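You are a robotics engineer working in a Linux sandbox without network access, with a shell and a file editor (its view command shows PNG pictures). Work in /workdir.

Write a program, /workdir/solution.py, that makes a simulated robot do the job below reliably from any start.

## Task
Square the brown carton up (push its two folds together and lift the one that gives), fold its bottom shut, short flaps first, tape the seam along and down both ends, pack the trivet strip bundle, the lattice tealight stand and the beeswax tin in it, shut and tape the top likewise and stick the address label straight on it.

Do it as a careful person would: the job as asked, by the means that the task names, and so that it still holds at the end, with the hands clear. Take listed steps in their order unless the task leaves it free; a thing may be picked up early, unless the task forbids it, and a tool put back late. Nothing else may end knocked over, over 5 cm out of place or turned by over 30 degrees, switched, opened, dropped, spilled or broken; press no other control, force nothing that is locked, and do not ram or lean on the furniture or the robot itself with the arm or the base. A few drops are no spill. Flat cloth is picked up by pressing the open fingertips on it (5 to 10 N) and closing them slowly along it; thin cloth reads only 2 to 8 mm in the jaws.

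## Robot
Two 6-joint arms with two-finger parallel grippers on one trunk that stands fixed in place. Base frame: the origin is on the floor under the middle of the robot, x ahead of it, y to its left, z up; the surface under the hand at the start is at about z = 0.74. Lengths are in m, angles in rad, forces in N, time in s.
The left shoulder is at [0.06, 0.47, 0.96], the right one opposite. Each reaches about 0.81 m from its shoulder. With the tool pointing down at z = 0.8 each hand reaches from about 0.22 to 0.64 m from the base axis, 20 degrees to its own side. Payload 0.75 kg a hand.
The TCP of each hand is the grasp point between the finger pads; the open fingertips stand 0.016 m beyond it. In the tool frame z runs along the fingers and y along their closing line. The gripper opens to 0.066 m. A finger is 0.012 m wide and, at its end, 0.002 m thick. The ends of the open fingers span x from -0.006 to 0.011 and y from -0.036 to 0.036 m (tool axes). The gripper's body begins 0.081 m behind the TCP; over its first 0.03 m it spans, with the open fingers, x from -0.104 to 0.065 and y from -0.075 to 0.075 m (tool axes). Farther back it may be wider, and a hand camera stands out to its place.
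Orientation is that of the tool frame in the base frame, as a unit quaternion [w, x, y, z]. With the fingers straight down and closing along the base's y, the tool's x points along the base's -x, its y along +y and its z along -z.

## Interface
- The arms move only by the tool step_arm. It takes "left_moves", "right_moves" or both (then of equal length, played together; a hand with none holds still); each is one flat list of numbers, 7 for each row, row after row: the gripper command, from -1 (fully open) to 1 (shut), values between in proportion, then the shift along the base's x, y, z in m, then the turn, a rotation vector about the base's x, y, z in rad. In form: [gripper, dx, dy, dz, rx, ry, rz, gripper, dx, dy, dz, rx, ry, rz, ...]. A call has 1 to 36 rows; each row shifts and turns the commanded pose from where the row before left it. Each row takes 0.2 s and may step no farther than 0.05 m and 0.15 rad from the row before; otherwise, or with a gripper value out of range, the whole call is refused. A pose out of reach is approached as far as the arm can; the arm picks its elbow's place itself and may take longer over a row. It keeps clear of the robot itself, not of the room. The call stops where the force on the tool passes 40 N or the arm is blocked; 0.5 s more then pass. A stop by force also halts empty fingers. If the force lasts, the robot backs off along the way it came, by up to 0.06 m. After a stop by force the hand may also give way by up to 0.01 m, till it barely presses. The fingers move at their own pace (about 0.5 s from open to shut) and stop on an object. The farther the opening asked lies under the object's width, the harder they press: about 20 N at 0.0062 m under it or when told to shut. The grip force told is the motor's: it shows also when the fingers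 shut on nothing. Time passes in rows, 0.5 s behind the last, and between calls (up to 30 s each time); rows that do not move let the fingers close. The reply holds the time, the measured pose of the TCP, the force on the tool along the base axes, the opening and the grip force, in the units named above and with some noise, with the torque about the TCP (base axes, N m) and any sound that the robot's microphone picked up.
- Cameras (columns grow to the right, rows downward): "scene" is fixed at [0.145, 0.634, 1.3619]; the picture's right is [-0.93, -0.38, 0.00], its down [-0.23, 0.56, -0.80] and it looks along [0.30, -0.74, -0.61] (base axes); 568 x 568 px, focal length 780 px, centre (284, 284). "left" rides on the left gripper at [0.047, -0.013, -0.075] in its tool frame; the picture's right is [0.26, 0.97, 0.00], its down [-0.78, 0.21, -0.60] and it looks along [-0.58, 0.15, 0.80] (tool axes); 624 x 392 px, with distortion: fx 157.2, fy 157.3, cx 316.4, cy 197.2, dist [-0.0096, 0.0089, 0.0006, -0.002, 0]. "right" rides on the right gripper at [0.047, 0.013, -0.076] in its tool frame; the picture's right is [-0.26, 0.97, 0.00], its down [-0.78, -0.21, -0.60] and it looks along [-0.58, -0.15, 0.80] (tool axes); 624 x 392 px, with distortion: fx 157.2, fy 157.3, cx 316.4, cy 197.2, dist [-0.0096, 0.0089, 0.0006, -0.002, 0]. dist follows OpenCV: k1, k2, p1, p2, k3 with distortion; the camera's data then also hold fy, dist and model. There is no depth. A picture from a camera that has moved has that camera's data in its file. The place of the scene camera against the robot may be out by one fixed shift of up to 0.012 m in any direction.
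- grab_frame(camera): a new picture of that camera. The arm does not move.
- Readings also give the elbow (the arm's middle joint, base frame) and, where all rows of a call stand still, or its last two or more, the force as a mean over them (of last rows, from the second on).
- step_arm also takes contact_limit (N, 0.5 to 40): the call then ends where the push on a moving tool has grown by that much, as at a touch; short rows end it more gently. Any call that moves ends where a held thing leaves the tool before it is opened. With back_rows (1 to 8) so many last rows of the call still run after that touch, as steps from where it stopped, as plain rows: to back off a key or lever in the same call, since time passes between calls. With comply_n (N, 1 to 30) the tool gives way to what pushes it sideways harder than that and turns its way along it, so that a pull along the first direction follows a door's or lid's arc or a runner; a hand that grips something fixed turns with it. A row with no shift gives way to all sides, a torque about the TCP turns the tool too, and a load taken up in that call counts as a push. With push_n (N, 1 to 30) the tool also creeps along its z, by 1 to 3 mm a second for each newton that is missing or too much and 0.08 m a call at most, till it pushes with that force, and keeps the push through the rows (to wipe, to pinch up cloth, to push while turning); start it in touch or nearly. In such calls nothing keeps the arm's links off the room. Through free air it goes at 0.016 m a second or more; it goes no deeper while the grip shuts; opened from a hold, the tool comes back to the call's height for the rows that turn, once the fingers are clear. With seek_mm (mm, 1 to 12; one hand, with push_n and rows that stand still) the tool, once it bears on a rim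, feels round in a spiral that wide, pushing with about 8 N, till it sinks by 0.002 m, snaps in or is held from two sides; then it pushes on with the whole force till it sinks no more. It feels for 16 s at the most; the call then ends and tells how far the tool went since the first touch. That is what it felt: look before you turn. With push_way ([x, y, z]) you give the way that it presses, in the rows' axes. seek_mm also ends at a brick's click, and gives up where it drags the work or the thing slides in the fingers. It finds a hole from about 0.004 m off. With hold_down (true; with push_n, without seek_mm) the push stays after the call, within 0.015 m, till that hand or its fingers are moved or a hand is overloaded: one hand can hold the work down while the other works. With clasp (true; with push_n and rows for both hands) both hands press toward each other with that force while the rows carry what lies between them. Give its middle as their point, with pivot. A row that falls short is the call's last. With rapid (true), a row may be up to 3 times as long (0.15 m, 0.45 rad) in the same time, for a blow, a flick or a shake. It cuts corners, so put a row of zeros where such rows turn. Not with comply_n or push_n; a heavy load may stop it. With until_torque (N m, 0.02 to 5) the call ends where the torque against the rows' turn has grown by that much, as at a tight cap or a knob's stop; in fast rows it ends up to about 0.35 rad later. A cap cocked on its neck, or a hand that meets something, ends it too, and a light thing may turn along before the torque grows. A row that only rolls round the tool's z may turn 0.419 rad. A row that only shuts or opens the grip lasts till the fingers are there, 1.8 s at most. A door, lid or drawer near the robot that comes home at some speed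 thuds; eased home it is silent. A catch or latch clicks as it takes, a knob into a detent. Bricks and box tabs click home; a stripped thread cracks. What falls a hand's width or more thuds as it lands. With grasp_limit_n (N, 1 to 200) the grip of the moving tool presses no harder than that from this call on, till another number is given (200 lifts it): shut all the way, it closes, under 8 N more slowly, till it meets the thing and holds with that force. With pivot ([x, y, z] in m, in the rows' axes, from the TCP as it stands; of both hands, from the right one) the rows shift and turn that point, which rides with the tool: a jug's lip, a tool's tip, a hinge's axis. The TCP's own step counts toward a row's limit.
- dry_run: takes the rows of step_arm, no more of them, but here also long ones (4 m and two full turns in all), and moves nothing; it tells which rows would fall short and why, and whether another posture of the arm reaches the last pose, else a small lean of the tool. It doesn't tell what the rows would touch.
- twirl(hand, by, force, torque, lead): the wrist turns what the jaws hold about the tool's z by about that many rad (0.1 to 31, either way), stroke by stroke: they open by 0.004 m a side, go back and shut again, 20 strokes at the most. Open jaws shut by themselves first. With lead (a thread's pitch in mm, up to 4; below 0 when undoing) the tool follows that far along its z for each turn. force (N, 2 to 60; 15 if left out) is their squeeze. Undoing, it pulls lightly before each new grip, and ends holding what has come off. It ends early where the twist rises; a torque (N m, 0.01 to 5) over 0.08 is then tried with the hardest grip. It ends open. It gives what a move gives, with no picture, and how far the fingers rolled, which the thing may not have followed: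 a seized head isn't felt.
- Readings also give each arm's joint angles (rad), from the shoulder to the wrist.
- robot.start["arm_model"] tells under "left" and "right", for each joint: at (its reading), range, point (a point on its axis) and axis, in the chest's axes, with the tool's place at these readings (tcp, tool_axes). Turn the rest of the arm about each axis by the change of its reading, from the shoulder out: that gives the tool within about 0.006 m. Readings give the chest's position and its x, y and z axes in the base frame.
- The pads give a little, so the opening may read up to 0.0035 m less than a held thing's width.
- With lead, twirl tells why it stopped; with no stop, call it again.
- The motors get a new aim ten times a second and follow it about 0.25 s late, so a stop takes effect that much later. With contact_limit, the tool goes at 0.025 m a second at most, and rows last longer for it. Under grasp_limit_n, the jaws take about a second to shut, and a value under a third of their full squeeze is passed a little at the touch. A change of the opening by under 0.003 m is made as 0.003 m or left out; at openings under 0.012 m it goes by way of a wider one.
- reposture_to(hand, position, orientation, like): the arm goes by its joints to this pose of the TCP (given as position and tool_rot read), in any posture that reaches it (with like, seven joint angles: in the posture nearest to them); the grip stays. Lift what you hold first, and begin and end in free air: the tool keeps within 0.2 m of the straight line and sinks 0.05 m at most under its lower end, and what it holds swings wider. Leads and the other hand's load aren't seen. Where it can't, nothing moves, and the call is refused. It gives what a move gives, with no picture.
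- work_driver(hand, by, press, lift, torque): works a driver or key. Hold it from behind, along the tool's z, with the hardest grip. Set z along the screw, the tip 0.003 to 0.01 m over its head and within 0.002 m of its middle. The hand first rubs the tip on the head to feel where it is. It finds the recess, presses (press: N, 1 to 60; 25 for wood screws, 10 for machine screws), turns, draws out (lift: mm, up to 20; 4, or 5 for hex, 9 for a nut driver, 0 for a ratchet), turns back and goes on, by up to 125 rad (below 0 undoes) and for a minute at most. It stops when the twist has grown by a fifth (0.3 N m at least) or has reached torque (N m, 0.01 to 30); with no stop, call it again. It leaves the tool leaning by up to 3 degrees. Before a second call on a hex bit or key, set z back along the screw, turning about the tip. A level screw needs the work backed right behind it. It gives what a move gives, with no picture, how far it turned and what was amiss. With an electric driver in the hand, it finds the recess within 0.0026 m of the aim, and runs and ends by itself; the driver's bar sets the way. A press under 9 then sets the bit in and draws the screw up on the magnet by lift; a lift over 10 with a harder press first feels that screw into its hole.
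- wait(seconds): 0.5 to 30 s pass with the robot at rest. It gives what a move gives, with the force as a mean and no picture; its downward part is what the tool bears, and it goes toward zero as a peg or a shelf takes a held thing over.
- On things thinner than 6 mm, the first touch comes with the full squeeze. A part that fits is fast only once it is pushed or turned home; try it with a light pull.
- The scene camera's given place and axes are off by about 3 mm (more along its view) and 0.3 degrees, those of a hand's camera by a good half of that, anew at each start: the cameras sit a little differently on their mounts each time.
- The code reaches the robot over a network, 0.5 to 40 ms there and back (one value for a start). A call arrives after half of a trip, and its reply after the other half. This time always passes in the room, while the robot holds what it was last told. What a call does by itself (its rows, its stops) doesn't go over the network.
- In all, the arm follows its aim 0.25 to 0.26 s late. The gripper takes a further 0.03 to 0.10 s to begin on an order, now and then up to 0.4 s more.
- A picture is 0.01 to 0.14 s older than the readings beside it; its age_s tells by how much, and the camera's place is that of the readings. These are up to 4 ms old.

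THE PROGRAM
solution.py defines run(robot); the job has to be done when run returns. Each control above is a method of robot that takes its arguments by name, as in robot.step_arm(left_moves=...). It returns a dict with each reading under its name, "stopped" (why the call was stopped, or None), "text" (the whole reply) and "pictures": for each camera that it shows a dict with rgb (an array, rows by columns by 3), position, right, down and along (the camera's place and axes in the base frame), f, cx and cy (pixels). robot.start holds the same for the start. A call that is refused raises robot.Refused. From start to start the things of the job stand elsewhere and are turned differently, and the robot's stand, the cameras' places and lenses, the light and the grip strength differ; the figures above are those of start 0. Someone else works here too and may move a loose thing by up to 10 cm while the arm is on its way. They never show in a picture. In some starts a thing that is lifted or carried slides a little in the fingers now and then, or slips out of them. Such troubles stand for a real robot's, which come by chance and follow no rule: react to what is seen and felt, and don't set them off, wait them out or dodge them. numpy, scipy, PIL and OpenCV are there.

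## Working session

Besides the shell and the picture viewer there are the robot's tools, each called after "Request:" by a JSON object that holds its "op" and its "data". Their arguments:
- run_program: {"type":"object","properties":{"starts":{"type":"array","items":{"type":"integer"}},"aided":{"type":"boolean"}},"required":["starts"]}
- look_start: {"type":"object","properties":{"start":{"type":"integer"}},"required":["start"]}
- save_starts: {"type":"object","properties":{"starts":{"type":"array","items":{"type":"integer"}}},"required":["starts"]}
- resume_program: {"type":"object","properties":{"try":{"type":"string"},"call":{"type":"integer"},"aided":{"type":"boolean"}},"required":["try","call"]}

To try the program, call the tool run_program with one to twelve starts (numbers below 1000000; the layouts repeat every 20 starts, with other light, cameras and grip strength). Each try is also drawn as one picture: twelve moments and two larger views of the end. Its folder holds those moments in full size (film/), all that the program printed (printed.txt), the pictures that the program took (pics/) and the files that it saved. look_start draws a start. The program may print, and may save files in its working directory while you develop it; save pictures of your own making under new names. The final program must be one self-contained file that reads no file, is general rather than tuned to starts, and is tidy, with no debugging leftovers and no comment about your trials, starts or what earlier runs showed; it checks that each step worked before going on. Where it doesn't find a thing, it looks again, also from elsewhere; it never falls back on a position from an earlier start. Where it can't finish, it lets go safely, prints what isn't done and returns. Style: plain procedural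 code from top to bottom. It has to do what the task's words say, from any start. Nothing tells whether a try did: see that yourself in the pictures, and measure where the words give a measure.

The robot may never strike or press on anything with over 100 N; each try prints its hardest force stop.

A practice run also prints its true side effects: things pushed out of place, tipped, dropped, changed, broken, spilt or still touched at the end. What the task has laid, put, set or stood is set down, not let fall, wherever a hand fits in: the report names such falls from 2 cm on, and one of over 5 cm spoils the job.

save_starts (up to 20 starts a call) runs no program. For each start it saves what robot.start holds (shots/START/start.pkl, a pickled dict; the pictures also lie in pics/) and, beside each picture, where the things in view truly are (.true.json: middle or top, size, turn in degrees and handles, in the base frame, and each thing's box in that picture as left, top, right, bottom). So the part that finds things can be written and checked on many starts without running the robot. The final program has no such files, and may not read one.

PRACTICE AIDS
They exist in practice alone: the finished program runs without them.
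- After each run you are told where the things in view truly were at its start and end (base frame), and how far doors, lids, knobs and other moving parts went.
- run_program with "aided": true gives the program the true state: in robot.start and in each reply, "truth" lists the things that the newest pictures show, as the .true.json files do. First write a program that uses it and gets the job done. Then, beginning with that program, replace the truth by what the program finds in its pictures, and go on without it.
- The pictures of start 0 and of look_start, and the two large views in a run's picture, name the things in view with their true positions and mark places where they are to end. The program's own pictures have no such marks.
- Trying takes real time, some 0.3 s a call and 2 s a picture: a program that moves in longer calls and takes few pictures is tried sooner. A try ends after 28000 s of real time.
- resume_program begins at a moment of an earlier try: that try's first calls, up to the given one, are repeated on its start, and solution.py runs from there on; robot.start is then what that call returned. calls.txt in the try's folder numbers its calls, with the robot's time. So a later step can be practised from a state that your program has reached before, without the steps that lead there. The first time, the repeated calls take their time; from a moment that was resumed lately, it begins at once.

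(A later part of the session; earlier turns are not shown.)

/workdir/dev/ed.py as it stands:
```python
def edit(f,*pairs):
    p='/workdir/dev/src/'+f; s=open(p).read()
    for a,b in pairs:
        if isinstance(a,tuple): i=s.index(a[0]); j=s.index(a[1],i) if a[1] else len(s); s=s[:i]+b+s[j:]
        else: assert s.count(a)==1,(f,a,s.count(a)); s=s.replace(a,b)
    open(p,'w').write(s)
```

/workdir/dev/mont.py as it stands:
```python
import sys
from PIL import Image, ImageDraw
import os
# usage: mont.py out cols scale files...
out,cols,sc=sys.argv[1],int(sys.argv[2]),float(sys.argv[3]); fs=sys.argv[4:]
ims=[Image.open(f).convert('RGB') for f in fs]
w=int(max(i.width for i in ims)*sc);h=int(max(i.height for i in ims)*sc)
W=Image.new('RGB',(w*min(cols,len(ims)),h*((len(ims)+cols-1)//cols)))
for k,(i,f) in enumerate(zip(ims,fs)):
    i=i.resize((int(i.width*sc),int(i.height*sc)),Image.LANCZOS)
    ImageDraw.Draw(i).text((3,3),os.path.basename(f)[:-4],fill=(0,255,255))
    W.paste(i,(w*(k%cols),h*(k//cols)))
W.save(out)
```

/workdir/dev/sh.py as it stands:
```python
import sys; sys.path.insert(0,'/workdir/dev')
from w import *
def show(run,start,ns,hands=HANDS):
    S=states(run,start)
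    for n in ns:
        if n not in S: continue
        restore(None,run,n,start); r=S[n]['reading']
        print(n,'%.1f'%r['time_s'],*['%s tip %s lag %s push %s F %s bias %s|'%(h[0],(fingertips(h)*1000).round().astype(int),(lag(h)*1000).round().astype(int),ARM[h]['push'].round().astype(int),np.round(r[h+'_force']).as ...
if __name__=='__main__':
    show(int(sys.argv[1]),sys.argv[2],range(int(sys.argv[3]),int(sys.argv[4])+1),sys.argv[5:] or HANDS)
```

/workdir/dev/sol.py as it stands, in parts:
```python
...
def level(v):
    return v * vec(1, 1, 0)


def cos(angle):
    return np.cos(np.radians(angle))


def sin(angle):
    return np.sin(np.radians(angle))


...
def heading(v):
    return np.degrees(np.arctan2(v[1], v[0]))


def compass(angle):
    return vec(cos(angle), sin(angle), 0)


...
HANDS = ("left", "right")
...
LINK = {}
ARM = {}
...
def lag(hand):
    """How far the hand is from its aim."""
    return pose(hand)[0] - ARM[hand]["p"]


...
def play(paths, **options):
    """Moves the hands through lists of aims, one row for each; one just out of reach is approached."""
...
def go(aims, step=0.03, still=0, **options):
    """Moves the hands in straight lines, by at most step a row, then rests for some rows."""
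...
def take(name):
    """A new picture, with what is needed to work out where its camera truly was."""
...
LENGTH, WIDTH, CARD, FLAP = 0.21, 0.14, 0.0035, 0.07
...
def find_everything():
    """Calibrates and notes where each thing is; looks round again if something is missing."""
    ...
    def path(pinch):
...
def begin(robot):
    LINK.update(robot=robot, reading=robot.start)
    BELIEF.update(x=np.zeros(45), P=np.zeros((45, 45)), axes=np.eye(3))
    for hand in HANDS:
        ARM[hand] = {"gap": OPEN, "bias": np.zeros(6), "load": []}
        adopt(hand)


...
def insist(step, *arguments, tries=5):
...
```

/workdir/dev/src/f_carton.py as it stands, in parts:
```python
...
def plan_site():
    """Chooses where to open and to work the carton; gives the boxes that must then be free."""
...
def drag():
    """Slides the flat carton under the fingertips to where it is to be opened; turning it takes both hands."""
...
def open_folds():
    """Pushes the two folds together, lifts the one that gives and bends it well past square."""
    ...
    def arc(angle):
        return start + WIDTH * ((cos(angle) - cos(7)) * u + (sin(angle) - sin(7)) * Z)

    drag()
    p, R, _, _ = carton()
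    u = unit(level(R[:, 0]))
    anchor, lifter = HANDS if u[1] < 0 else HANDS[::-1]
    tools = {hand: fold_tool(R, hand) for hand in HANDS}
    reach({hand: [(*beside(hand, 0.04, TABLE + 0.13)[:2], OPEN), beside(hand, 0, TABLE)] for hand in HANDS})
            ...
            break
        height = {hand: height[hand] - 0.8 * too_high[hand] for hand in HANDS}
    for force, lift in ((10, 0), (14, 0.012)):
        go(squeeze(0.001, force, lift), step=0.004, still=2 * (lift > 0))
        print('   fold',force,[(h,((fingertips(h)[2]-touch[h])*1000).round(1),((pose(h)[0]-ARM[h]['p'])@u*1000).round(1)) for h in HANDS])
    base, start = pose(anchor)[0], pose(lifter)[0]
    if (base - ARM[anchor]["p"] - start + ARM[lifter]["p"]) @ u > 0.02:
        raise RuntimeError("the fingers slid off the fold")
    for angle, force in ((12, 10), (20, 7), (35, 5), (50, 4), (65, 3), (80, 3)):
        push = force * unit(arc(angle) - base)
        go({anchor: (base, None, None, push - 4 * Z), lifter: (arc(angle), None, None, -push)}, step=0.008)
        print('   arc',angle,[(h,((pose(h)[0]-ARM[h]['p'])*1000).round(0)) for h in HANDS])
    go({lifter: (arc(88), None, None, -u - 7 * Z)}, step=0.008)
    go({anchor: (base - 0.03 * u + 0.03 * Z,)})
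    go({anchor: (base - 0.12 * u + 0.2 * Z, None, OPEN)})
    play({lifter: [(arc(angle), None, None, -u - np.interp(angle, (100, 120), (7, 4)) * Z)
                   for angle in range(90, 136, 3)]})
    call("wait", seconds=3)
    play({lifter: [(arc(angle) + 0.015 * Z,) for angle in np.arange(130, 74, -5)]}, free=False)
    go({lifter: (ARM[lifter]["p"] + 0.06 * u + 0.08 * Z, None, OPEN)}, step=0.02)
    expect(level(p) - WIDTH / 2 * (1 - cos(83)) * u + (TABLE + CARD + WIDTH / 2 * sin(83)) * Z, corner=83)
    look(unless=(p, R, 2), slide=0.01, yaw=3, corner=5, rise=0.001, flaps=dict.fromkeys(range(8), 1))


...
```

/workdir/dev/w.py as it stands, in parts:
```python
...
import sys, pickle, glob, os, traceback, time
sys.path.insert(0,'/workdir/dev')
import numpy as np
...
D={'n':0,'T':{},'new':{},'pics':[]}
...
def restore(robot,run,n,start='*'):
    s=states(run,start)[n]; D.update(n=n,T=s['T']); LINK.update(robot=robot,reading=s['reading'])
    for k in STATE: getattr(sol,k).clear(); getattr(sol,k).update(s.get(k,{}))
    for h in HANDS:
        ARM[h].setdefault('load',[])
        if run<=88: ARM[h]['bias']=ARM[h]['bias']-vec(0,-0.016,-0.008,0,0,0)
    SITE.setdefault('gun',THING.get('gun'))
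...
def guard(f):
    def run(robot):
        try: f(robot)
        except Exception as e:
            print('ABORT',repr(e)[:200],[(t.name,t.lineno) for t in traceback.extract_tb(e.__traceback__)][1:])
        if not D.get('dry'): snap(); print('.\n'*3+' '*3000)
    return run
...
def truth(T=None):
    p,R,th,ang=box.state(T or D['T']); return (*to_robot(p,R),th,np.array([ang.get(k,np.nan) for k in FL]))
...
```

View /tmp/m.png

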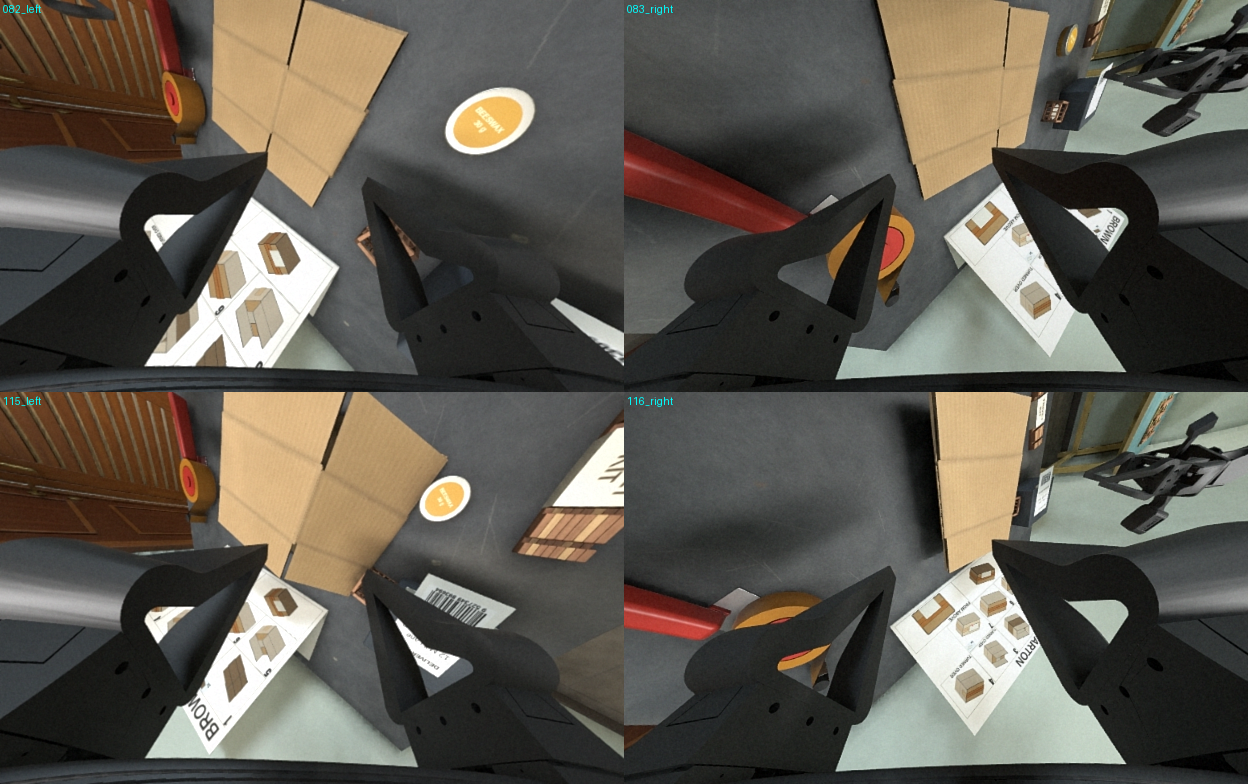

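```bash
cd /workdir; python3 dev/sh.py 122 72 82 96 | cut -c1-190; echo; grep -h "MARK open_folds\|arc 80" runs/106_start5[456]/printed.txt runs/120_start6[69]/printed.txt runs/098_start{25,35,48,49,52}/printed.txt| cut -c1-150; ls runs/122_start72/film
```

```text
82 157.1 l tip [361 -22 740] lag [ 2  1 -1] push [ -3 -14  -2] F [ 1 19  4] bias [ -2  22 -14]| r tip [ 291 -366  759] lag [-1  1  0] push [ 3 14  0] F [  2 -14  -5] bias [15 33  1]|
83 158.0 l tip [361 -23 740] lag [ 0 -1  0] push [ -2 -10  -3] F [-4 16  9] bias [ -2  22 -14]| r tip [ 292 -365  771] lag [ 0 -1  0] push [ 2 10 -1] F [  3 -12  -5] bias [15 33  1]|
84 159.3 l tip [364 -21 740] lag [3 1 0] push [-1 -7 -3] F [-2 14  9] bias [ -2  22 -14]| r tip [ 293 -361  789] lag [ 1 -2  0] push [ 1  7 -1] F [  2 -12  -4] bias [15 33  1]|
85 160.9 l tip [373 -15 740] lag [12  7  0] push [-1 -5 -3] F [-1 11  9] bias [ -2  22 -14]| r tip [ 300 -344  820] lag [ 4 -2 -2] push [ 1  5 -1] F [-3 -9 -3] bias [15 33  1]|
86 162.5 l tip [373 -16 740] lag [12  7  0] push [-1 -4 -3] F [-1 11  9] bias [ -2  22 -14]| r tip [ 302 -315  849] lag [2 2 0] push [ 1  4 -1] F [-2 -4 -5] bias [15 33  1]|
87 164.0 l tip [373 -16 740] lag [12  7  0] push [-1 -3 -3] F [ 2  7 11] bias [ -2  22 -14]| r tip [ 307 -284  869] lag [1 3 0] push [ 1  3 -1] F [-1 -4 -4] bias [15 33  1]|
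88 165.5 l tip [373 -16 740] lag [12  7  0] push [-1 -3 -3] F [ 2  7 10] bias [ -2  22 -14]| r tip [ 312 -249  880] lag [0 3 0] push [ 1  3 -1] F [-6 -5  0] bias [15 33  1]|
89 166.7 l tip [374 -16 740] lag [12  7  0] push [-1 -3 -3] F [ 1  7 10] bias [ -2  22 -14]| r tip [ 317 -229  882] lag [2 4 0] push [ 0  1 -7] F [-4 -5 10] bias [15 33  1]|
90 167.7 l tip [366   9 767] lag [-1  2 -3] push [0 0 0] F [ 7 -6 -4] bias [ -2  22 -14]| r tip [ 317 -229  882] lag [2 5 0] push [ 0  1 -7] F [-4 -4  8] bias [15 33  1]|
91 169.7 l tip [385  97 941] lag [3 1 0] push [0 0 0] F [-1  0 -3] bias [ -2  20 -14]| r tip [ 317 -229  882] lag [2 5 0] push [ 0  1 -7] F [-3 -5  9] bias [15 33  1]|
92 173.4 l tip [386  97 943] lag [3 1 3] push [0 0 0] F [ 3 -2 -2] bias [-4 17 -8]| r tip [ 331 -133  829] lag [ -3  -1 -12] push [ 0  1 -4] F [-5 -6  4] bias [15 33  1]|
93 176.9 l tip [386  97 944] lag [4 1 4] push [0 0 0] F [ 3 -3 -2] bias [-4 17 -8]| r tip [ 331 -132  829] lag [ -3  -1 -12] push [ 0  1 -4] F [-4 -4  3] bias [15 33  1]|
94 179.8 l tip [387  97 944] lag [4 1 4] push [0 0 0] F [ 2 -2 -2] bias [-4 17 -8]| r tip [ 310 -260  892] lag [1 4 0] push [0 0 0] F [ 6  4 -1] bias [15 33  1]|
95 181.3 l tip [387  97 945] lag [4 1 5] push [0 0 0] F [ 3 -2 -1] bias [-4 17 -8]| r tip [ 301 -315  974] lag [2 8 2] push [0 0 0] F [-1  0 -3] bias [15 33  1]|
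96 181.3 l tip [387  97 945] lag [4 1 5] push [0 0 0] F [ 3 -2 -1] bias [-4 17 -8]| r tip [ 301 -315  974] lag [2 8 2] push [0 0 0] F [-1  0 -3] bias [ 7 28  1]|

   arc 80 [('left', array([0., 1., 0.])), ('right', array([2., 1., 3.]))]
MARK open_folds call 120 t 242.9
   arc 80 [('left', array([ 2., -1., -0.])), ('right', array([ 6., -1.,  2.]))]
MARK open_folds call 100 t 192.8
   arc 80 [('left', array([-5.,  7., -0.])), ('right', array([3., 4., 4.]))]
MARK open_folds call 170 t 345.9
   arc 80 [('left', array([ 1., -1., -0.])), ('right', array([2., 4., 4.]))]
MARK open_folds call 126 t 241.5
   arc 80 [('left', array([ 5.,  3., -1.])), ('right', array([4., 1., 3.]))]
MARK open_folds call 86 t 161.9
   arc 80 [('left', array([ 1.,  0., -0.])), ('right', array([4., 2., 4.]))]
MARK open_folds call 87 t 168.8
   arc 80 [('left', array([ 1., -1., -0.])), ('right', array([5., 0., 2.]))]
MARK open_folds call 105 t 195.1
   arc 80 [('left', array([ 1., -0., -1.])), ('right', array([4., 0., 2.]))]
MARK open_folds call 108 t 218.6
   arc 80 [('left', array([ 6.,  2., -0.])), ('right', array([3., 1., 2.]))]
MARK open_folds call 88 t 177.3
   arc 80 [('left', array([ 1.,  0., -0.])), ('right', array([3., 2., 2.]))]
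MARK open_folds call 94 t 178.6
00_0s.png
01_14s.png
02_28s.png
03_42s.png
04_53s.png
05_80s.png
06_92s.png
07_108s.png
08_124s.png
09_143s.png
10_168s.png
11_181s.png
```

```bash
cd /workdir; cat > /tmp/e.py <<'E'
import sys; sys.path.insert(0,'/workdir/dev')
from ed import *
edit('f_carton.py',
('''        return start + WIDTH * ((cos(angle) - cos(7)) * u + (sin(angle) - sin(7)) * Z)
''','''        return start + WIDTH * ((cos(angle) - cos(7)) * u + (sin(angle) - sin(7)) * Z)

    def astride(angle, force, up=0.0):
        """The opened fingers with the lifted fold between them, one pressing on the upper wall."""
        place = arc(angle) + (up - 0.0075) * Z - (0.011 + 0.022 * cos(angle) / sin(angle)) * u
        return place, None, 0.036, -force * (Z + 0.15 * u)
'''),
('''    go({lifter: (arc(88), None, None, -u - 7 * Z)}, step=0.008)
''','''    go({lifter: (arc(80) + 0.003 * Z, None, 0.036, -2 * u)}, still=2)
    go({lifter: astride(87, 7)}, step=0.006)
    print('   seat',(lag(lifter)*1000).round(),LINK['reading'][lifter+'_force'])
'''),
('''    play({lifter: [(arc(angle), None, None, -u - np.interp(angle, (100, 120), (7, 4)) * Z)
                   for angle in range(90, 136, 3)]})
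''','''    play({lifter: [astride(angle, np.interp(angle, (100, 120), (7, 4))) for angle in range(90, 136, 3)]})
    print('   bent',(lag(lifter)*1000).round(),LINK['reading'][lifter+'_force'])
'''),
('''[(arc(angle) + 0.015 * Z,) for angle in np.arange(130, 74, -5)]''','''[astride(angle, 0, 0.015) for angle in range(130, 74, -5)]'''))
E
python3 /tmp/e.py; dev/final; cat > solution.py <<'E'
import sys; sys.path.insert(0,'/workdir/dev')
from w import *
def main(robot):
    restore(robot,122,61,'72'); sol.open_folds()
run=guard(main)
E
```

```text
(no output)
```

Request:
{"op": "resume_program", "data": {"try": "122_start72", "call": 61, "aided": true}}

```text
start 72: the program ran to its end; ended at 182 s after 37 calls; force stops 0; side effects: none; picture: runs/123_start72/film.png
truly, at the start (base frame, m): brown carton middle [0.364, -0.141, 0.742], turned -100.0 degrees; trivet strip bundle middle [0.266, 0.237, 0.749], turned 9.0 degrees; brown carton inside top [0.321, -0.134, 0.813], turned -100.0 degrees; lattice tealight stand middle [0.446, 0.078, 0.76], turned -22.0 degrees; beeswax tin middle [0.318, 0.063, 0.75], turned 94.0 degrees; address label middle [0.44, 0.2, 0.815], turned -90.0 degrees; brown carton left wall middle [0.37, -0.107, 0.748], turned to 2.0 degrees (shut 90.0, open 0.0); brown carton left bottom flap middle [0.289, -0.092, 0.748], turned to 0.0 degrees (shut 90.0, open 0.0); brown carton front bottom flap middle [0.279, -0.126, 0.742], turned to 0.0 degrees (shut 90.0, open 0.0); brown carton left top flap middle [0.452, -0.121, 0.748], turned to 0.0 degrees (shut 90.0, open 0.0); brown carton front top flap middle [0.45, -0.156, 0.742], turned to 0.0 degrees (shut 90.0, open 0.0); brown carton back wall middle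 [0.341, -0.279, 0.751], turned to 178.0 degrees (shut 90.0, open 0.0); brown carton back bottom flap middle [0.256, -0.264, 0.751], turned to 0.0 degrees (shut 90.0, open 0.0); label feeder middle [0.466, 0.2, 0.777], turned -90.0 degrees; brown carton back top flap middle [0.426, -0.294, 0.751], turned to 0.0 degrees (shut 90.0, open 0.0); leaflet middle [0.654, -0.17, 0.873], turned -90.0 degrees
truly, at the end (base frame, m): brown carton middle [0.374, -0.074, 0.742], turned -120.0 degrees; trivet strip bundle middle [0.266, 0.237, 0.749], turned 9.0 degrees; lattice tealight stand middle [0.446, 0.078, 0.76], turned -22.0 degrees; beeswax tin middle [0.307, 0.102, 0.75], turned 71.0 degrees; address label middle [0.44, 0.2, 0.815], turned -90.0 degrees; brown carton left bottom flap middle [0.355, 0.057, 0.814], turned to 0.6 degrees (shut 90.0, open 0.0); brown carton left wall middle [0.426, 0.016, 0.814], turned to 87.4 degrees (shut 90.0, open 0.0); brown carton back bottom flap middle [0.296, -0.036, 0.885], turned to 0.0 degrees (shut 90.0, open 0.0); brown carton back wall middle [0.371, -0.079, 0.885], turned to 92.6 degrees (shut 90.0, open 0.0); brown carton right top flap middle [0.39, -0.21, 0.813], turned to -0.0 degrees (shut 90.0, open 0.0); label feeder middle [0.466, 0.2, 0.777], turned -90.0 degrees; brown carton right wall middle [0.319, -0.169, 0.814], turned to 87.4 degrees (shut 90.0, open 0.0); brown carton left top flap middle [0.498, -0.025, 0.814], turned to -0.0 degrees (shut 90.0, open 0.0); brown carton back top flap middle [0.446, -0.122, 0.885], turned to 0.0 degrees (shut 90.0, open 0.0); brown carton right bottom flap middle [0.248, -0.127, 0.813], turned to -0.0 degrees (shut 90.0, open 0.0); brown carton front bottom flap middle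 [0.3, -0.03, 0.742], turned to 1.2 degrees (shut 90.0, open 0.0)
truly, parts that move: brown carton left wall turns from 90 (shut) to 0 (open) degrees: 2 at the start, 2 to 135 on the way, 87.4 at the end; brown carton left bottom flap turns from 90 (shut) to 0 (open) degrees: 0 at the start, 0 to 0.6 on the way, 0.6 at the end; brown carton front bottom flap turns from 90 (shut) to 0 (open) degrees: 0 at the start, 0 to 1.3 on the way, 1.2 at the end; brown carton left top flap turns from 90 (shut) to 0 (open) degrees: 0 at the start, 0 to 0 on the way, -0 at the end; brown carton front top flap turns from 90 (shut) to 0 (open) degrees: 0 at the start, 0 to 0 on the way, 0 at the end; brown carton back wall turns from 90 (shut) to 0 (open) degrees: 178 at the start, 45 to 178 on the way, 92.6 at the end; brown carton back bottom flap turns from 90 (shut) to 0 (open) degrees: 0 at the start, 0 to 0 on the way, 0 at the end; brown carton back top flap turns from 90 (shut) to 0 (open) degrees: 0 at the start, 0 to 0 on the way, 0 at the end
```

```bash
cd /workdir; tail -n +8 runs/123_start72/printed.txt | cut -c1-200 | head -12; grep -h "^open_folds.*c [6-9][0-9] f" runs/{106,120}_start*/printed.txt | cut -c1-160
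```

```text
   arc 12 [('left', array([-1., -1., -0.])), ('right', array([-2., -1., -1.]))]
   arc 20 [('left', array([3., 1., 0.])), ('right', array([-2., -1., -1.]))]
   arc 35 [('left', array([10.,  6., -0.])), ('right', array([ 1., -0., -3.]))]
   arc 50 [('left', array([10.,  5., -0.])), ('right', array([-1.,  3., -1.]))]
   arc 65 [('left', array([10.,  5., -0.])), ('right', array([-0.,  3., -1.]))]
   arc 80 [('left', array([10.,  5., -0.])), ('right', array([1., 3., 1.]))]
   seat [ 1. -7. -3.] [-13.2, -22.8, 20.4]
   bent [-3.  1. -3.] [-5.7, -7.9, 12.3]
open_folds n=98 (0.369 -0.076 0.813) yaw -121 c 88 f 0 -0 -1 -0 -1 1 1 0 | err -1 0 -1 a 0.7 c 0
MARK open_folds call 98 t 181.6
.
.
open_folds n=120 (0.312 -0.119 0.812) yaw -91 c 88 f 1 -1 -0 -1 -0 1 -1 -0 | err -3 2 -2 a 0.9 c 0
open_folds n=100 (0.324 -0.130 0.814) yaw -90 c 87 f 0 1 0 1 0 -1 0 -0 | err 2 -0 0 a 0.5 c -0
open_folds n=170 (0.327 -0.124 0.813) yaw -91 c 88 f 1 -1 -0 -1 0 1 0 1 | err -2 0 -1 a 0.5 c 1
```

```bash
cd /workdir; python3 dev/sh.py 123 72 88 96 | sed 's/bias [^|]*|/|/g' | cut -c1-170; ls runs/123_start72/film
```

```text
88 164.2 l tip [372 -17 740] lag [10  5  0] push [-1 -3 -3] F [ 0  8 11] | r tip [ 310 -248  880] lag [1 3 1] push [ 1  3 -1] F [-4 -6  2] |
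89 165.3 l tip [372 -17 740] lag [10  5  0] push [-1 -3 -3] F [ 0  8 11] | r tip [ 308 -247  883] lag [-1  4  0] push [0 2 0] F [-1 -2 -5] |
90 167.0 l tip [379 -11 740] lag [16 11 -1] push [-1 -3 -3] F [ 1 16  9] | r tip [ 315 -230  870] lag [ 1 -7 -3] push [ 0  1 -7] F [-13 -23  20] |
91 168.0 l tip [365  11 766] lag [-2  4 -4] push [0 0 0] F [ 5 -6 -5] | r tip [ 315 -221  870] lag [ 1  2 -4] push [ 0  1 -7] F [-1 -4  7] |
92 169.9 l tip [390  96 940] lag [6 0 0] push [0 0 0] F [-1  0 -3] | r tip [ 315 -221  870] lag [ 1  3 -4] push [ 0  1 -7] F [-1 -3  6] |
93 173.6 l tip [390  96 941] lag [6 0 1] push [0 0 0] F [ 0  0 -4] | r tip [ 327 -140  829] lag [-3  1 -3] push [ 0  1 -4] F [-6 -8 12] |
94 177.1 l tip [391  96 942] lag [7 0 2] push [0 0 0] F [ 1  0 -4] | r tip [ 327 -140  829] lag [-2  2 -3] push [ 0  1 -4] F [-6 -7 12] |
95 180.0 l tip [391  96 943] lag [7 0 3] push [0 0 0] F [ 1 -1 -3] | r tip [ 309 -243  881] lag [-1  4 -3] push [0 0 0] F [ 5  4 -1] |
96 181.6 l tip [391  96 943] lag [7 0 3] push [0 0 0] F [ 0 -1 -3] | r tip [ 302 -300  964] lag [3 6 0] push [0 0 0] F [ 0  0 -5] |
00_0s.png
01_14s.png
02_28s.png
03_47s.png
04_74s.png
05_86s.png
06_97s.png
07_108s.png
08_124s.png
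09_150s.png
10_167s.png
11_182s.png
```

```bash
cd /workdir; python3 dev/mont.py /tmp/m.png 3 0.8 runs/122_start72/film/10_168s.png runs/123_start72/film/{10_167s,11_182s}.png; sed -n '/^def hand_boxes/,/^def /p' dev/src/c_vision.py | head -40
```

```text
def hand_boxes(gap):
    """The fingers and the body of a gripper, in its tool's axes."""
    fingers = [(vec(0.002, s * (gap / 2 + thickness - 0.001), z), vec(width, thickness, length))
               for s in (1, -1) for z, length, width, thickness in FINGER]
    return [(middle, np.eye(3), half) for middle, half in fingers + BODY]


def moved(boxes, p, R):
```

View /tmp/m.png

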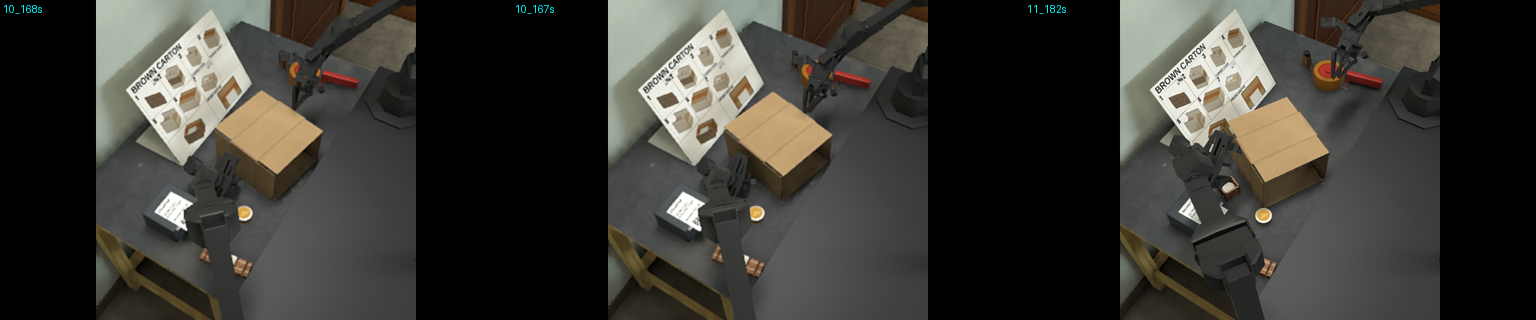

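```bash
cd /workdir; cat > /tmp/e.py <<'E'
import sys; sys.path.insert(0,'/workdir/dev')
from ed import *
edit('f_carton.py',
('(65, 3), (80, 3)):','(65, 3), (77, 3)):'),
('''    go({lifter: (arc(80) + 0.003 * Z, None, 0.036, -2 * u)}, still=2)
    go({lifter: astride(87, 7)}, step=0.006)
''','''    go({lifter: (arc(77) + 0.003 * Z, None, 0.036, -2 * u)}, still=2)
    go({lifter: astride(77, 7)}, step=0.006)
'''),
('''    go({anchor: (base - 0.03 * u + 0.03 * Z,)})
''','''    go({anchor: (base - 0.03 * u + 0.03 * Z,), lifter: astride(87, 7)}, step=0.012)
'''),
('''[astride(angle, 0, 0.015) for angle in range(130, 74, -5)]}, free=False)
''','''[astride(angle, 5) for angle in range(130, 84, -5)] + [astride(80, 0, 0.008)]}, free=False)
'''))
E
python3 /tmp/e.py; dev/final; cat > /tmp/probe.py <<'E'
import sys; sys.path.insert(0,'/workdir/dev')
from w import *
_f=sol.follow; ON=[0]
def f(paths,**kw):
    r=_f(paths,**kw); s=[t.name for t in traceback.extract_stack()]
    if 'open_folds' in s and 'drag' not in s and 'reach' not in s and ARM['right']['gap']==0.036:
        T={}
        for c in ('right','scene'): T.update(take(c)['truth'])
        try: p,R,th,g=truth(T); t='base %s yaw %.0f c %.0f'%((1000*level(p+WIDTH/2*R@compass(-th)))[:2].round(),heading(R[:,0]),th)
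        except Exception as e: t='?'
        print('   P',D['n'],t,[((lag(h)*1000).round().astype(int).tolist(),np.round(LINK['reading'][h+'_force']).astype(int).tolist()) for h in HANDS])
    return r
sol.follow=f
E
cat /tmp/probe.py - > solution.py <<'E'
def main(robot):
    restore(robot,122,61,'72'); sol.open_folds()
run=guard(main)
E
```

```text
(no output)
```

Request:
{"op": "resume_program", "data": {"try": "122_start72", "call": 61, "aided": true}}

```text
start 72: the program ran to its end; ended at 176 s after 44 calls; force stops 0; side effects: none; picture: runs/124_start72/film.png
truly, at the start (base frame, m): brown carton middle [0.364, -0.141, 0.742], turned -100.0 degrees; trivet strip bundle middle [0.266, 0.237, 0.749], turned 9.0 degrees; brown carton inside top [0.321, -0.134, 0.813], turned -100.0 degrees; lattice tealight stand middle [0.446, 0.078, 0.76], turned -22.0 degrees; beeswax tin middle [0.318, 0.063, 0.75], turned 94.0 degrees; address label middle [0.44, 0.2, 0.815], turned -90.0 degrees; brown carton left wall middle [0.37, -0.107, 0.748], turned to 2.0 degrees (shut 90.0, open 0.0); brown carton left bottom flap middle [0.289, -0.092, 0.748], turned to 0.0 degrees (shut 90.0, open 0.0); brown carton front bottom flap middle [0.279, -0.126, 0.742], turned to 0.0 degrees (shut 90.0, open 0.0); brown carton left top flap middle [0.452, -0.121, 0.748], turned to 0.0 degrees (shut 90.0, open 0.0); brown carton front top flap middle [0.45, -0.156, 0.742], turned to 0.0 degrees (shut 90.0, open 0.0); brown carton back wall middle [0.341, -0.279, 0.751], turned to 178.0 degrees (shut 90.0, open 0.0); brown carton back bottom flap middle [0.256, -0.264, 0.751], turned to 0.0 degrees (shut 90.0, open 0.0); label feeder middle [0.466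, 0.2, 0.777], turned -90.0 degrees; brown carton back top flap middle [0.426, -0.294, 0.751], turned to 0.0 degrees (shut 90.0, open 0.0); leaflet middle [0.654, -0.17, 0.873], turned -90.0 degrees
truly, at the end (base frame, m): brown carton middle [0.342, -0.125, 0.742], turned -99.0 degrees; trivet strip bundle middle [0.266, 0.237, 0.749], turned 9.0 degrees; lattice tealight stand middle [0.446, 0.078, 0.76], turned -22.0 degrees; beeswax tin middle [0.3, 0.089, 0.75], turned 63.0 degrees; address label middle [0.44, 0.2, 0.815], turned -90.0 degrees; brown carton right wall middle [0.325, -0.233, 0.814], turned to 88.0 degrees (shut 90.0, open 0.0); brown carton left wall middle [0.359, -0.022, 0.814], turned to 88.0 degrees (shut 90.0, open 0.0); brown carton right bottom flap middle [0.244, -0.22, 0.813], turned to -0.0 degrees (shut 90.0, open 0.0); brown carton right top flap middle [0.406, -0.246, 0.813], turned to -0.0 degrees (shut 90.0, open 0.0); brown carton back wall middle [0.342, -0.13, 0.885], turned to 92.0 degrees (shut 90.0, open 0.0); brown carton left top flap middle [0.44, -0.035, 0.814], turned to 0.0 degrees (shut 90.0, open 0.0); brown carton back bottom flap middle [0.256, -0.116, 0.885], turned to 0.0 degrees (shut 90.0, open 0.0); brown carton left bottom flap middle [0.277, -0.009, 0.814], turned to 0.0 degrees (shut 90.0, open 0.0); brown carton back top flap middle [0.427, -0.144, 0.885], turned to 0.0 degrees (shut 90.0, open 0.0); label feeder middle [0.466, 0.2, 0.777], turned -90.0 degrees; red tape gun middle [0.369, -0.506, 0.769], turned 10.0 degrees
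truly, parts that move: brown carton left wall turns from 90 (shut) to 0 (open) degrees: 2 at the start, 2 to 135 on the way, 88 at the end; brown carton left bottom flap turns from 90 (shut) to 0 (open) degrees: 0 at the start, 0 to 0 on the way, 0 at the end; brown carton front bottom flap turns from 90 (shut) to 0 (open) degrees: 0 at the start, 0 to 0.1 on the way, 0.1 at the end; brown carton left top flap turns from 90 (shut) to 0 (open) degrees: 0 at the start, 0 to 0 on the way, 0 at the end; brown carton front top flap turns from 90 (shut) to 0 (open) degrees: 0 at the start, 0 to 0 on the way, 0 at the end; brown carton back wall turns from 90 (shut) to 0 (open) degrees: 178 at the start, 45 to 178 on the way, 92 at the end; brown carton back bottom flap turns from 90 (shut) to 0 (open) degrees: 0 at the start, 0 to 0 on the way, 0 at the end; brown carton back top flap turns from 90 (shut) to 0 (open) degrees: 0 at the start, 0 to 0 on the way, 0 at the end
```

```bash
cd /workdir; grep -h "   P \|^open_folds\|ABORT\|arc 77" runs/124_start72/printed.txt | cut -c1-200
```

```text
open_folds n=65 (0.325 -0.196 0.746) yaw -101 c 2 f 0 0 -1 -0 -1 0 0 -1 | err -2 1 -1 a 0.8 c 0
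   arc 77 [('left', array([ 9.,  4., -1.])), ('right', array([4., 4., 0.]))]
   P 86 base [ 340. -139.] yaw -101 c 82 [([9, 4, -1], [-2, 10, 8]), ([3, 4, -1], [0, -2, -2])]
   P 89 base [ 343. -128.] yaw -101 c 89 [([9, 5, -1], [-2, 9, 6]), ([2, -1, -1], [-7, -11, 15])]
   P 92 base [ 343. -105.] yaw -99 c 97 [([-1, 2, -1], [7, -6, -5]), ([0, 2, -5], [-4, -4, 5])]
   P 95 base [ 344. -104.] yaw -99 c 98 [([2, 1, 0], [1, -1, -4]), ([-1, 2, -5], [-5, -5, 4])]
   P 98 base [357. -23.] yaw -99 c 135 [([3, 1, 2], [3, -2, -2]), ([-1, 2, -3], [-4, -5, 9])]
   P 102 base [ 339. -127.] yaw -99 c 89 [([4, 1, 3], [4, -2, -2]), ([1, 3, -2], [5, 3, -3])]
open_folds n=105 (0.338 -0.126 0.813) yaw -99 c 88 f 0 -1 -1 -1 -1 1 -0 1 | err -2 1 -1 a 0.7 c 0
```

```bash
cd /workdir; cat > /tmp/e.py <<'E'
import sys; sys.path.insert(0,'/workdir/dev')
from ed import *
edit('f_carton.py',
('(65, 3), (77, 3)):','(65, 3), (80, 3)):'),
(('    def astride(angle','    drag()\n'),'''    def in_step(angle, force, up=0.0):
        """The upper finger, alone, in the step between the two walls at the lifted fold."""
        return arc(angle) + 0.007 * (cos(38) * u - sin(38) * Z) + up * Z, None, 0.014, -force * Z - u

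'''),
(('    go({lifter: (arc(77) + 0.003',"    print('   seat'"),'''    go({lifter: in_step(80, 2)}, still=1)
    go({lifter: in_step(87, 7)}, step=0.008)
'''),
('lifter: astride(87, 7)}','lifter: in_step(97, 7)}'),
('[astride(angle, np.interp(angle, (100, 120), (7, 4))) for angle in range(90, 136, 3)]','[in_step(angle, np.interp(angle, (100, 120), (7, 4))) for angle in range(99, 136, 3)]'),
('[astride(angle, 5) for angle in range(130, 84, -5)] + [astride(80, 0, 0.008)]','[in_step(angle, 5) for angle in range(130, 89, -5)] + [in_step(82, 0, 0.01)]'))
E
python3 /tmp/e.py; dev/final; sed -n '/    def in_step/,/^    p, R/p;/go({lifter: in_step(80/,/^def /p' dev/src/f_carton.py; sed -i 's/==0.036/==0.014/; s/level(p+WIDTH/level(p-WIDTH/' /tmp/probe.py; cat /tmp/probe.py - > solution.py <<'E'
def main(robot):
    begin(robot); sol.find_everything(); insist(sol.make_room, plan_site()); sol.open_folds()
run=guard(main)
E
```

```text
    def in_step(angle, force, up=0.0):
        """The upper finger, alone, in the step between the two walls at the lifted fold."""
        return arc(angle) + 0.007 * (cos(38) * u - sin(38) * Z) + up * Z, None, 0.014, -force * Z - u

    drag()
    p, R, _, _ = carton()
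    go({lifter: in_step(80, 2)}, still=1)
    go({lifter: in_step(87, 7)}, step=0.008)
    print('   seat',(lag(lifter)*1000).round(),LINK['reading'][lifter+'_force'])
    go({anchor: (base - 0.03 * u + 0.03 * Z,), lifter: in_step(97, 7)}, step=0.012)
    go({anchor: (base - 0.12 * u + 0.2 * Z, None, OPEN)})
    play({lifter: [in_step(angle, np.interp(angle, (100, 120), (7, 4))) for angle in range(99, 136, 3)]})
    print('   bent',(lag(lifter)*1000).round(),LINK['reading'][lifter+'_force'])
    call("wait", seconds=3)
    play({lifter: [in_step(angle, 5) for angle in range(130, 89, -5)] + [in_step(82, 0, 0.01)]}, free=False)
    go({lifter: (ARM[lifter]["p"] + 0.06 * u + 0.08 * Z, None, OPEN)}, step=0.02)
    expect(level(p) - WIDTH / 2 * (1 - cos(83)) * u + (TABLE + CARD + WIDTH / 2 * sin(83)) * Z, corner=83)
    look(unless=(p, R, 2), slide=0.01, yaw=3, corner=5, rise=0.001, flaps=dict.fromkeys(range(8), 1))


def roll_over(plan, top):
```

Request:
{"op": "run_program", "data": {"starts": [72,65,56], "aided": true}}

```text
start 72: the program ran to its end; ended at 239 s after 129 calls; force stops 0; side effects: none; picture: runs/125_start72/film.png
truly, at the start (base frame, m): brown carton middle [0.364, -0.141, 0.742], turned -100.0 degrees; trivet strip bundle middle [0.266, 0.237, 0.749], turned 9.0 degrees; brown carton inside top [0.321, -0.134, 0.813], turned -100.0 degrees; lattice tealight stand middle [0.446, 0.078, 0.76], turned -22.0 degrees; beeswax tin middle [0.318, 0.063, 0.75], turned 94.0 degrees; address label middle [0.44, 0.2, 0.815], turned -90.0 degrees; brown carton left wall middle [0.37, -0.107, 0.748], turned to 2.0 degrees (shut 90.0, open 0.0); brown carton left bottom flap middle [0.289, -0.092, 0.748], turned to 0.0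 degrees (shut 90.0, open 0.0); brown carton front bottom flap middle [0.279, -0.126, 0.742], turned to 0.0 degrees (shut 90.0, open 0.0); brown carton left top flap middle [0.452, -0.121, 0.748], turned to 0.0 degrees (shut 90.0, open 0.0); brown carton front top flap middle [0.45, -0.156, 0.742], turned to 0.0 degrees (shut 90.0, open 0.0); brown carton back wall middle [0.341, -0.279, 0.751], turned to 178.0 degrees (shut 90.0, open 0.0); brown carton back bottom flap middle [0.256, -0.264, 0.751], turned to 0.0 degrees (shut 90.0, open 0.0); label feeder middle [0.466, 0.2, 0.777], turned -90.0 degrees; brown carton back top flap middle [0.426, -0.294, 0.751], turned to 0.0 degrees (shut 90.0, open 0.0); leaflet middle [0.654, -0.17, 0.873], turned -90.0 degrees
truly, at the end (base frame, m): brown carton middle [0.344, -0.137, 0.742], turned -95.0 degrees; trivet strip bundle middle [0.266, 0.237, 0.749], turned 9.0 degrees; lattice tealight stand middle [0.446, 0.078, 0.76], turned -22.0 degrees; beeswax tin middle [0.279, 0.126, 0.75], turned -115.0 degrees; address label middle [0.44, 0.2, 0.815], turned -90.0 degrees; brown carton right wall middle [0.334, -0.245, 0.814], turned to 88.0 degrees (shut 90.0, open 0.0); brown carton right bottom flap middle [0.252, -0.238, 0.813], turned to -0.0 degrees (shut 90.0, open 0.0); brown carton back wall middle [0.344, -0.141, 0.885], turned to 92.0 degrees (shut 90.0, open 0.0); brown carton left wall middle [0.354, -0.033, 0.814], turned to 88.0 degrees (shut 90.0, open 0.0); brown carton right top flap middle [0.416, -0.253, 0.813], turned to 0.0 degrees (shut 90.0, open 0.0); brown carton left top flap middle [0.436, -0.04, 0.814], turned to 0.0 degrees (shut 90.0, open 0.0); brown carton back bottom flap middle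 [0.258, -0.133, 0.885], turned to 0.0 degrees (shut 90.0, open 0.0); label feeder middle [0.466, 0.2, 0.777], turned -90.0 degrees; brown carton back top flap middle [0.43, -0.149, 0.885], turned to 0.0 degrees (shut 90.0, open 0.0); brown carton left bottom flap middle [0.272, -0.025, 0.814], turned to 0.0 degrees (shut 90.0, open 0.0); red tape gun middle [0.369, -0.506, 0.769], turned 10.0 degrees
truly, parts that move: brown carton left wall turns from 90 (shut) to 0 (open) degrees: 2 at the start, 2 to 135 on the way, 88 at the end; brown carton left bottom flap turns from 90 (shut) to 0 (open) degrees: 0 at the start, 0 to 0 on the way, 0 at the end; brown carton front bottom flap turns from 90 (shut) to 0 (open) degrees: 0 at the start, 0 to 0.1 on the way, 0.1 at the end; brown carton left top flap turns from 90 (shut) to 0 (open) degrees: 0 at the start, 0 to 0 on the way, 0 at the end; brown carton front top flap turns from 90 (shut) to 0 (open) degrees: 0 at the start, 0 to 0 on the way, 0 at the end; brown carton back wall turns from 90 (shut) to 0 (open) degrees: 178 at the start, 45 to 178 on the way, 92 at the end; brown carton back bottom flap turns from 90 (shut) to 0 (open) degrees: 0 at the start, 0 to 0 on the way, 0 at the end; brown carton back top flap turns from 90 (shut) to 0 (open) degrees: 0 at the start, 0 to 0 on the way, 0 at the end

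start 65: the program ran to its end; ended at 173 s after 100 calls; force stops 0; side effects: order carton right is still touched; order carton back is still touched; picture: runs/125_start65/film.png
truly, at the start (base frame, m): brown carton middle [0.272, -0.1, 0.742], turned -79.0 degrees; trivet strip bundle middle [0.411, 0.157, 0.749], turned 84.0 degrees; brown carton inside top [0.228, -0.108, 0.813], turned -79.0 degrees; lattice tealight stand middle [0.438, 0.007, 0.76], turned 8.0 degrees; beeswax tin middle [0.339, 0.095, 0.75], turned -4.0 degrees; address label middle [0.526, 0.139, 0.815], turned -73.0 degrees; brown carton left top flap middle [0.346, -0.05, 0.748], turned to 0.0 degrees (shut 90.0, open 0.0); brown carton front top flap middle [0.357, -0.084, 0.742], turned to 0.0 degrees (shut 90.0, open 0.0); brown carton left wall middle [0.265, -0.065, 0.748], turned to 2.0 degrees (shut 90.0, open 0.0); brown carton back top flap middle [0.382, -0.221, 0.751], turned to 0.0 degrees (shut 90.0, open 0.0); brown carton back wall middle [0.297, -0.237, 0.751], turned to 178.0 degrees (shut 90.0, open 0.0); brown carton left bottom flap middle [0.184, -0.08, 0.748], turned to 0.0 degrees (shut 90.0, open 0.0); brown carton front bottom flap middle [0.187, -0.115, 0.742], turned to 0.0 degrees (shut 90.0, open 0.0); brown carton back bottom flap middle [0.212, -0.253, 0.751], turned to 0.0 degrees (shut 90.0, open 0.0); label feeder middle [0.551, 0.147, 0.777], turned -73.0 degrees; leaflet middle [0.713, -0.184, 0.873], turned -91.0 degrees
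truly, at the end (base frame, m): brown carton middle [0.314, -0.344, 0.789], turned -91.0 degrees; trivet strip bundle middle [0.396, 0.151, 0.749], turned 135.0 degrees; lattice tealight stand middle [0.438, 0.007, 0.76], turned 8.0 degrees; beeswax tin middle [0.339, 0.095, 0.75], turned -4.0 degrees; address label middle [0.526, 0.139, 0.815], turned -73.0 degrees; brown carton right wall middle [0.313, -0.407, 0.901], turned to 90.1 degrees (shut 90.0, open 0.0); brown carton right top flap middle [0.395, -0.408, 0.901], turned to -0.0 degrees (shut 90.0, open 0.0); brown carton right bottom flap middle [0.23, -0.406, 0.901], turned to -0.0 degrees (shut 90.0, open 0.0); brown carton back wall middle [0.314, -0.279, 0.917], turned to 89.9 degrees (shut 90.0, open 0.0); brown carton back top flap middle [0.401, -0.28, 0.917], turned to 0.0 degrees (shut 90.0, open 0.0); brown carton back bottom flap middle [0.228, -0.278, 0.917], turned to 0.0 degrees (shut 90.0, open 0.0); brown carton front top flap middle [0.4, -0.345, 0.789], turned to 0.8 degrees (shut 90.0, open 0.0); brown carton front bottom flap middle [0.227, -0.343, 0.789], turned to 0.4 degrees (shut 90.0, open 0.0); brown carton left wall middle [0.315, -0.216, 0.805], turned to 90.1 degrees (shut 90.0, open 0.0); brown carton left top flap middle [0.398, -0.218, 0.805], turned to 0.0 degrees (shut 90.0, open 0.0); brown carton left bottom flap middle [0.233, -0.215, 0.805], turned to -0.0 degrees (shut 90.0, open 0.0)
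truly, parts that move: brown carton left top flap turns from 90 (shut) to 0 (open) degrees: 0 at the start, 0 to 0 on the way, 0 at the end; brown carton front top flap turns from 90 (shut) to 0 (open) degrees: 0 at the start, 0 to 0.8 on the way, 0.8 at the end; brown carton left wall turns from 90 (shut) to 0 (open) degrees: 2 at the start, 2 to 135 on the way, 90.1 at the end; brown carton back top flap turns from 90 (shut) to 0 (open) degrees: 0 at the start, 0 to 0 on the way, 0 at the end; brown carton back wall turns from 90 (shut) to 0 (open) degrees: 178 at the start, 45 to 178 on the way, 89.9 at the end; brown carton left bottom flap turns from 90 (shut) to 0 (open) degrees: 0 at the start, 0 to 0 on the way, -0 at the end; brown carton front bottom flap turns from 90 (shut) to 0 (open) degrees: 0 at the start, 0 to 0.4 on the way, 0.4 at the end; brown carton back bottom flap turns from 90 (shut) to 0 (open) degrees: 0 at the start, 0 to 0 on the way, 0 at the end

start 56: the program ran to its end; ended at 283 s after 166 calls; force stops 0; side effects: none; picture: runs/125_start56/film.png
truly, at the start (base frame, m): brown carton middle [0.437, -0.248, 0.742], turned -90.0 degrees; trivet strip bundle middle [0.352, -0.036, 0.749], turned 100.0 degrees; brown carton inside top [0.392, -0.248, 0.813], turned -90.0 degrees; lattice tealight stand middle [0.453, -0.083, 0.76], turned -161.0 degrees; beeswax tin middle [0.267, -0.069, 0.75], turned 131.0 degrees; address label middle [0.5, 0.076, 0.815], turned -108.0 degrees; label feeder middle [0.525, 0.068, 0.777], turned -108.0 degrees; brown carton back wall middle [0.437, -0.388, 0.751], turned to 178.0 degrees (shut 90.0, open 0.0); brown carton back top flap middle [0.523, -0.388,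 0.751], turned to 0.0 degrees (shut 90.0, open 0.0); brown carton back bottom flap middle [0.35, -0.388, 0.751], turned to 0.0 degrees (shut 90.0, open 0.0); brown carton left wall middle [0.437, -0.213, 0.748], turned to 2.0 degrees (shut 90.0, open 0.0); brown carton front top flap middle [0.523, -0.248, 0.742], turned to 0.0 degrees (shut 90.0, open 0.0); brown carton front bottom flap middle [0.35, -0.248, 0.742], turned to 0.0 degrees (shut 90.0, open 0.0); brown carton left top flap middle [0.519, -0.213, 0.748], turned to 0.0 degrees (shut 90.0, open 0.0); leaflet middle [0.702, -0.293, 0.873], turned -87.0 degrees; brown carton left bottom flap middle [0.354, -0.213, 0.748], turned to 0.0 degrees (shut 90.0, open 0.0)
truly, at the end (base frame, m): brown carton middle [0.333, -0.146, 0.742], turned -89.0 degrees; trivet strip bundle middle [0.337, 0.086, 0.749], turned 0.0 degrees; lattice tealight stand middle [0.264, 0.148, 0.76], turned -179.0 degrees; beeswax tin middle [0.261, 0.024, 0.75], turned 162.0 degrees; address label middle [0.5, 0.076, 0.815], turned -108.0 degrees; brown carton right wall middle [0.335, -0.255, 0.814], turned to 88.1 degrees (shut 90.0, open 0.0); brown carton right bottom flap middle [0.253, -0.257, 0.813], turned to -0.0 degrees (shut 90.0, open 0.0); brown carton left wall middle [0.331, -0.042, 0.814], turned to 88.1 degrees (shut 90.0, open 0.0); brown carton right top flap middle [0.417, -0.254, 0.813], turned to -0.0 degrees (shut 90.0, open 0.0); brown carton back wall middle [0.333, -0.151, 0.885], turned to 91.9 degrees (shut 90.0, open 0.0); brown carton left bottom flap middle [0.249, -0.043, 0.814], turned to 0.3 degrees (shut 90.0, open 0.0); brown carton left top flap middle [0.414, -0.04, 0.814], turned to 0.0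 degrees (shut 90.0, open 0.0); brown carton back bottom flap middle [0.247, -0.152, 0.885], turned to 0.0 degrees (shut 90.0, open 0.0); brown carton back top flap middle [0.42, -0.149, 0.885], turned to 0.0 degrees (shut 90.0, open 0.0); label feeder middle [0.525, 0.068, 0.777], turned -108.0 degrees; brown carton front bottom flap middle [0.247, -0.148, 0.742], turned to 0.0 degrees (shut 90.0, open 0.0)
truly, parts that move: brown carton back wall turns from 90 (shut) to 0 (open) degrees: 178 at the start, 45 to 178 on the way, 91.9 at the end; brown carton back top flap turns from 90 (shut) to 0 (open) degrees: 0 at the start, 0 to 0 on the way, 0 at the end; brown carton back bottom flap turns from 90 (shut) to 0 (open) degrees: 0 at the start, 0 to 0 on the way, 0 at the end; brown carton left wall turns from 90 (shut) to 0 (open) degrees: 2 at the start, 2 to 135 on the way, 88.1 at the end; brown carton front top flap turns from 90 (shut) to 0 (open) degrees: 0 at the start, 0 to 0 on the way, 0 at the end; brown carton front bottom flap turns from 90 (shut) to 0 (open) degrees: 0 at the start, 0 to 0 on the way, 0 at the end; brown carton left top flap turns from 90 (shut) to 0 (open) degrees: 0 at the start, 0 to 0 on the way, 0 at the end; brown carton left bottom flap turns from 90 (shut) to 0 (open) degrees: 0 at the start, 0 to 0.3 on the way, 0.3 at the end
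```

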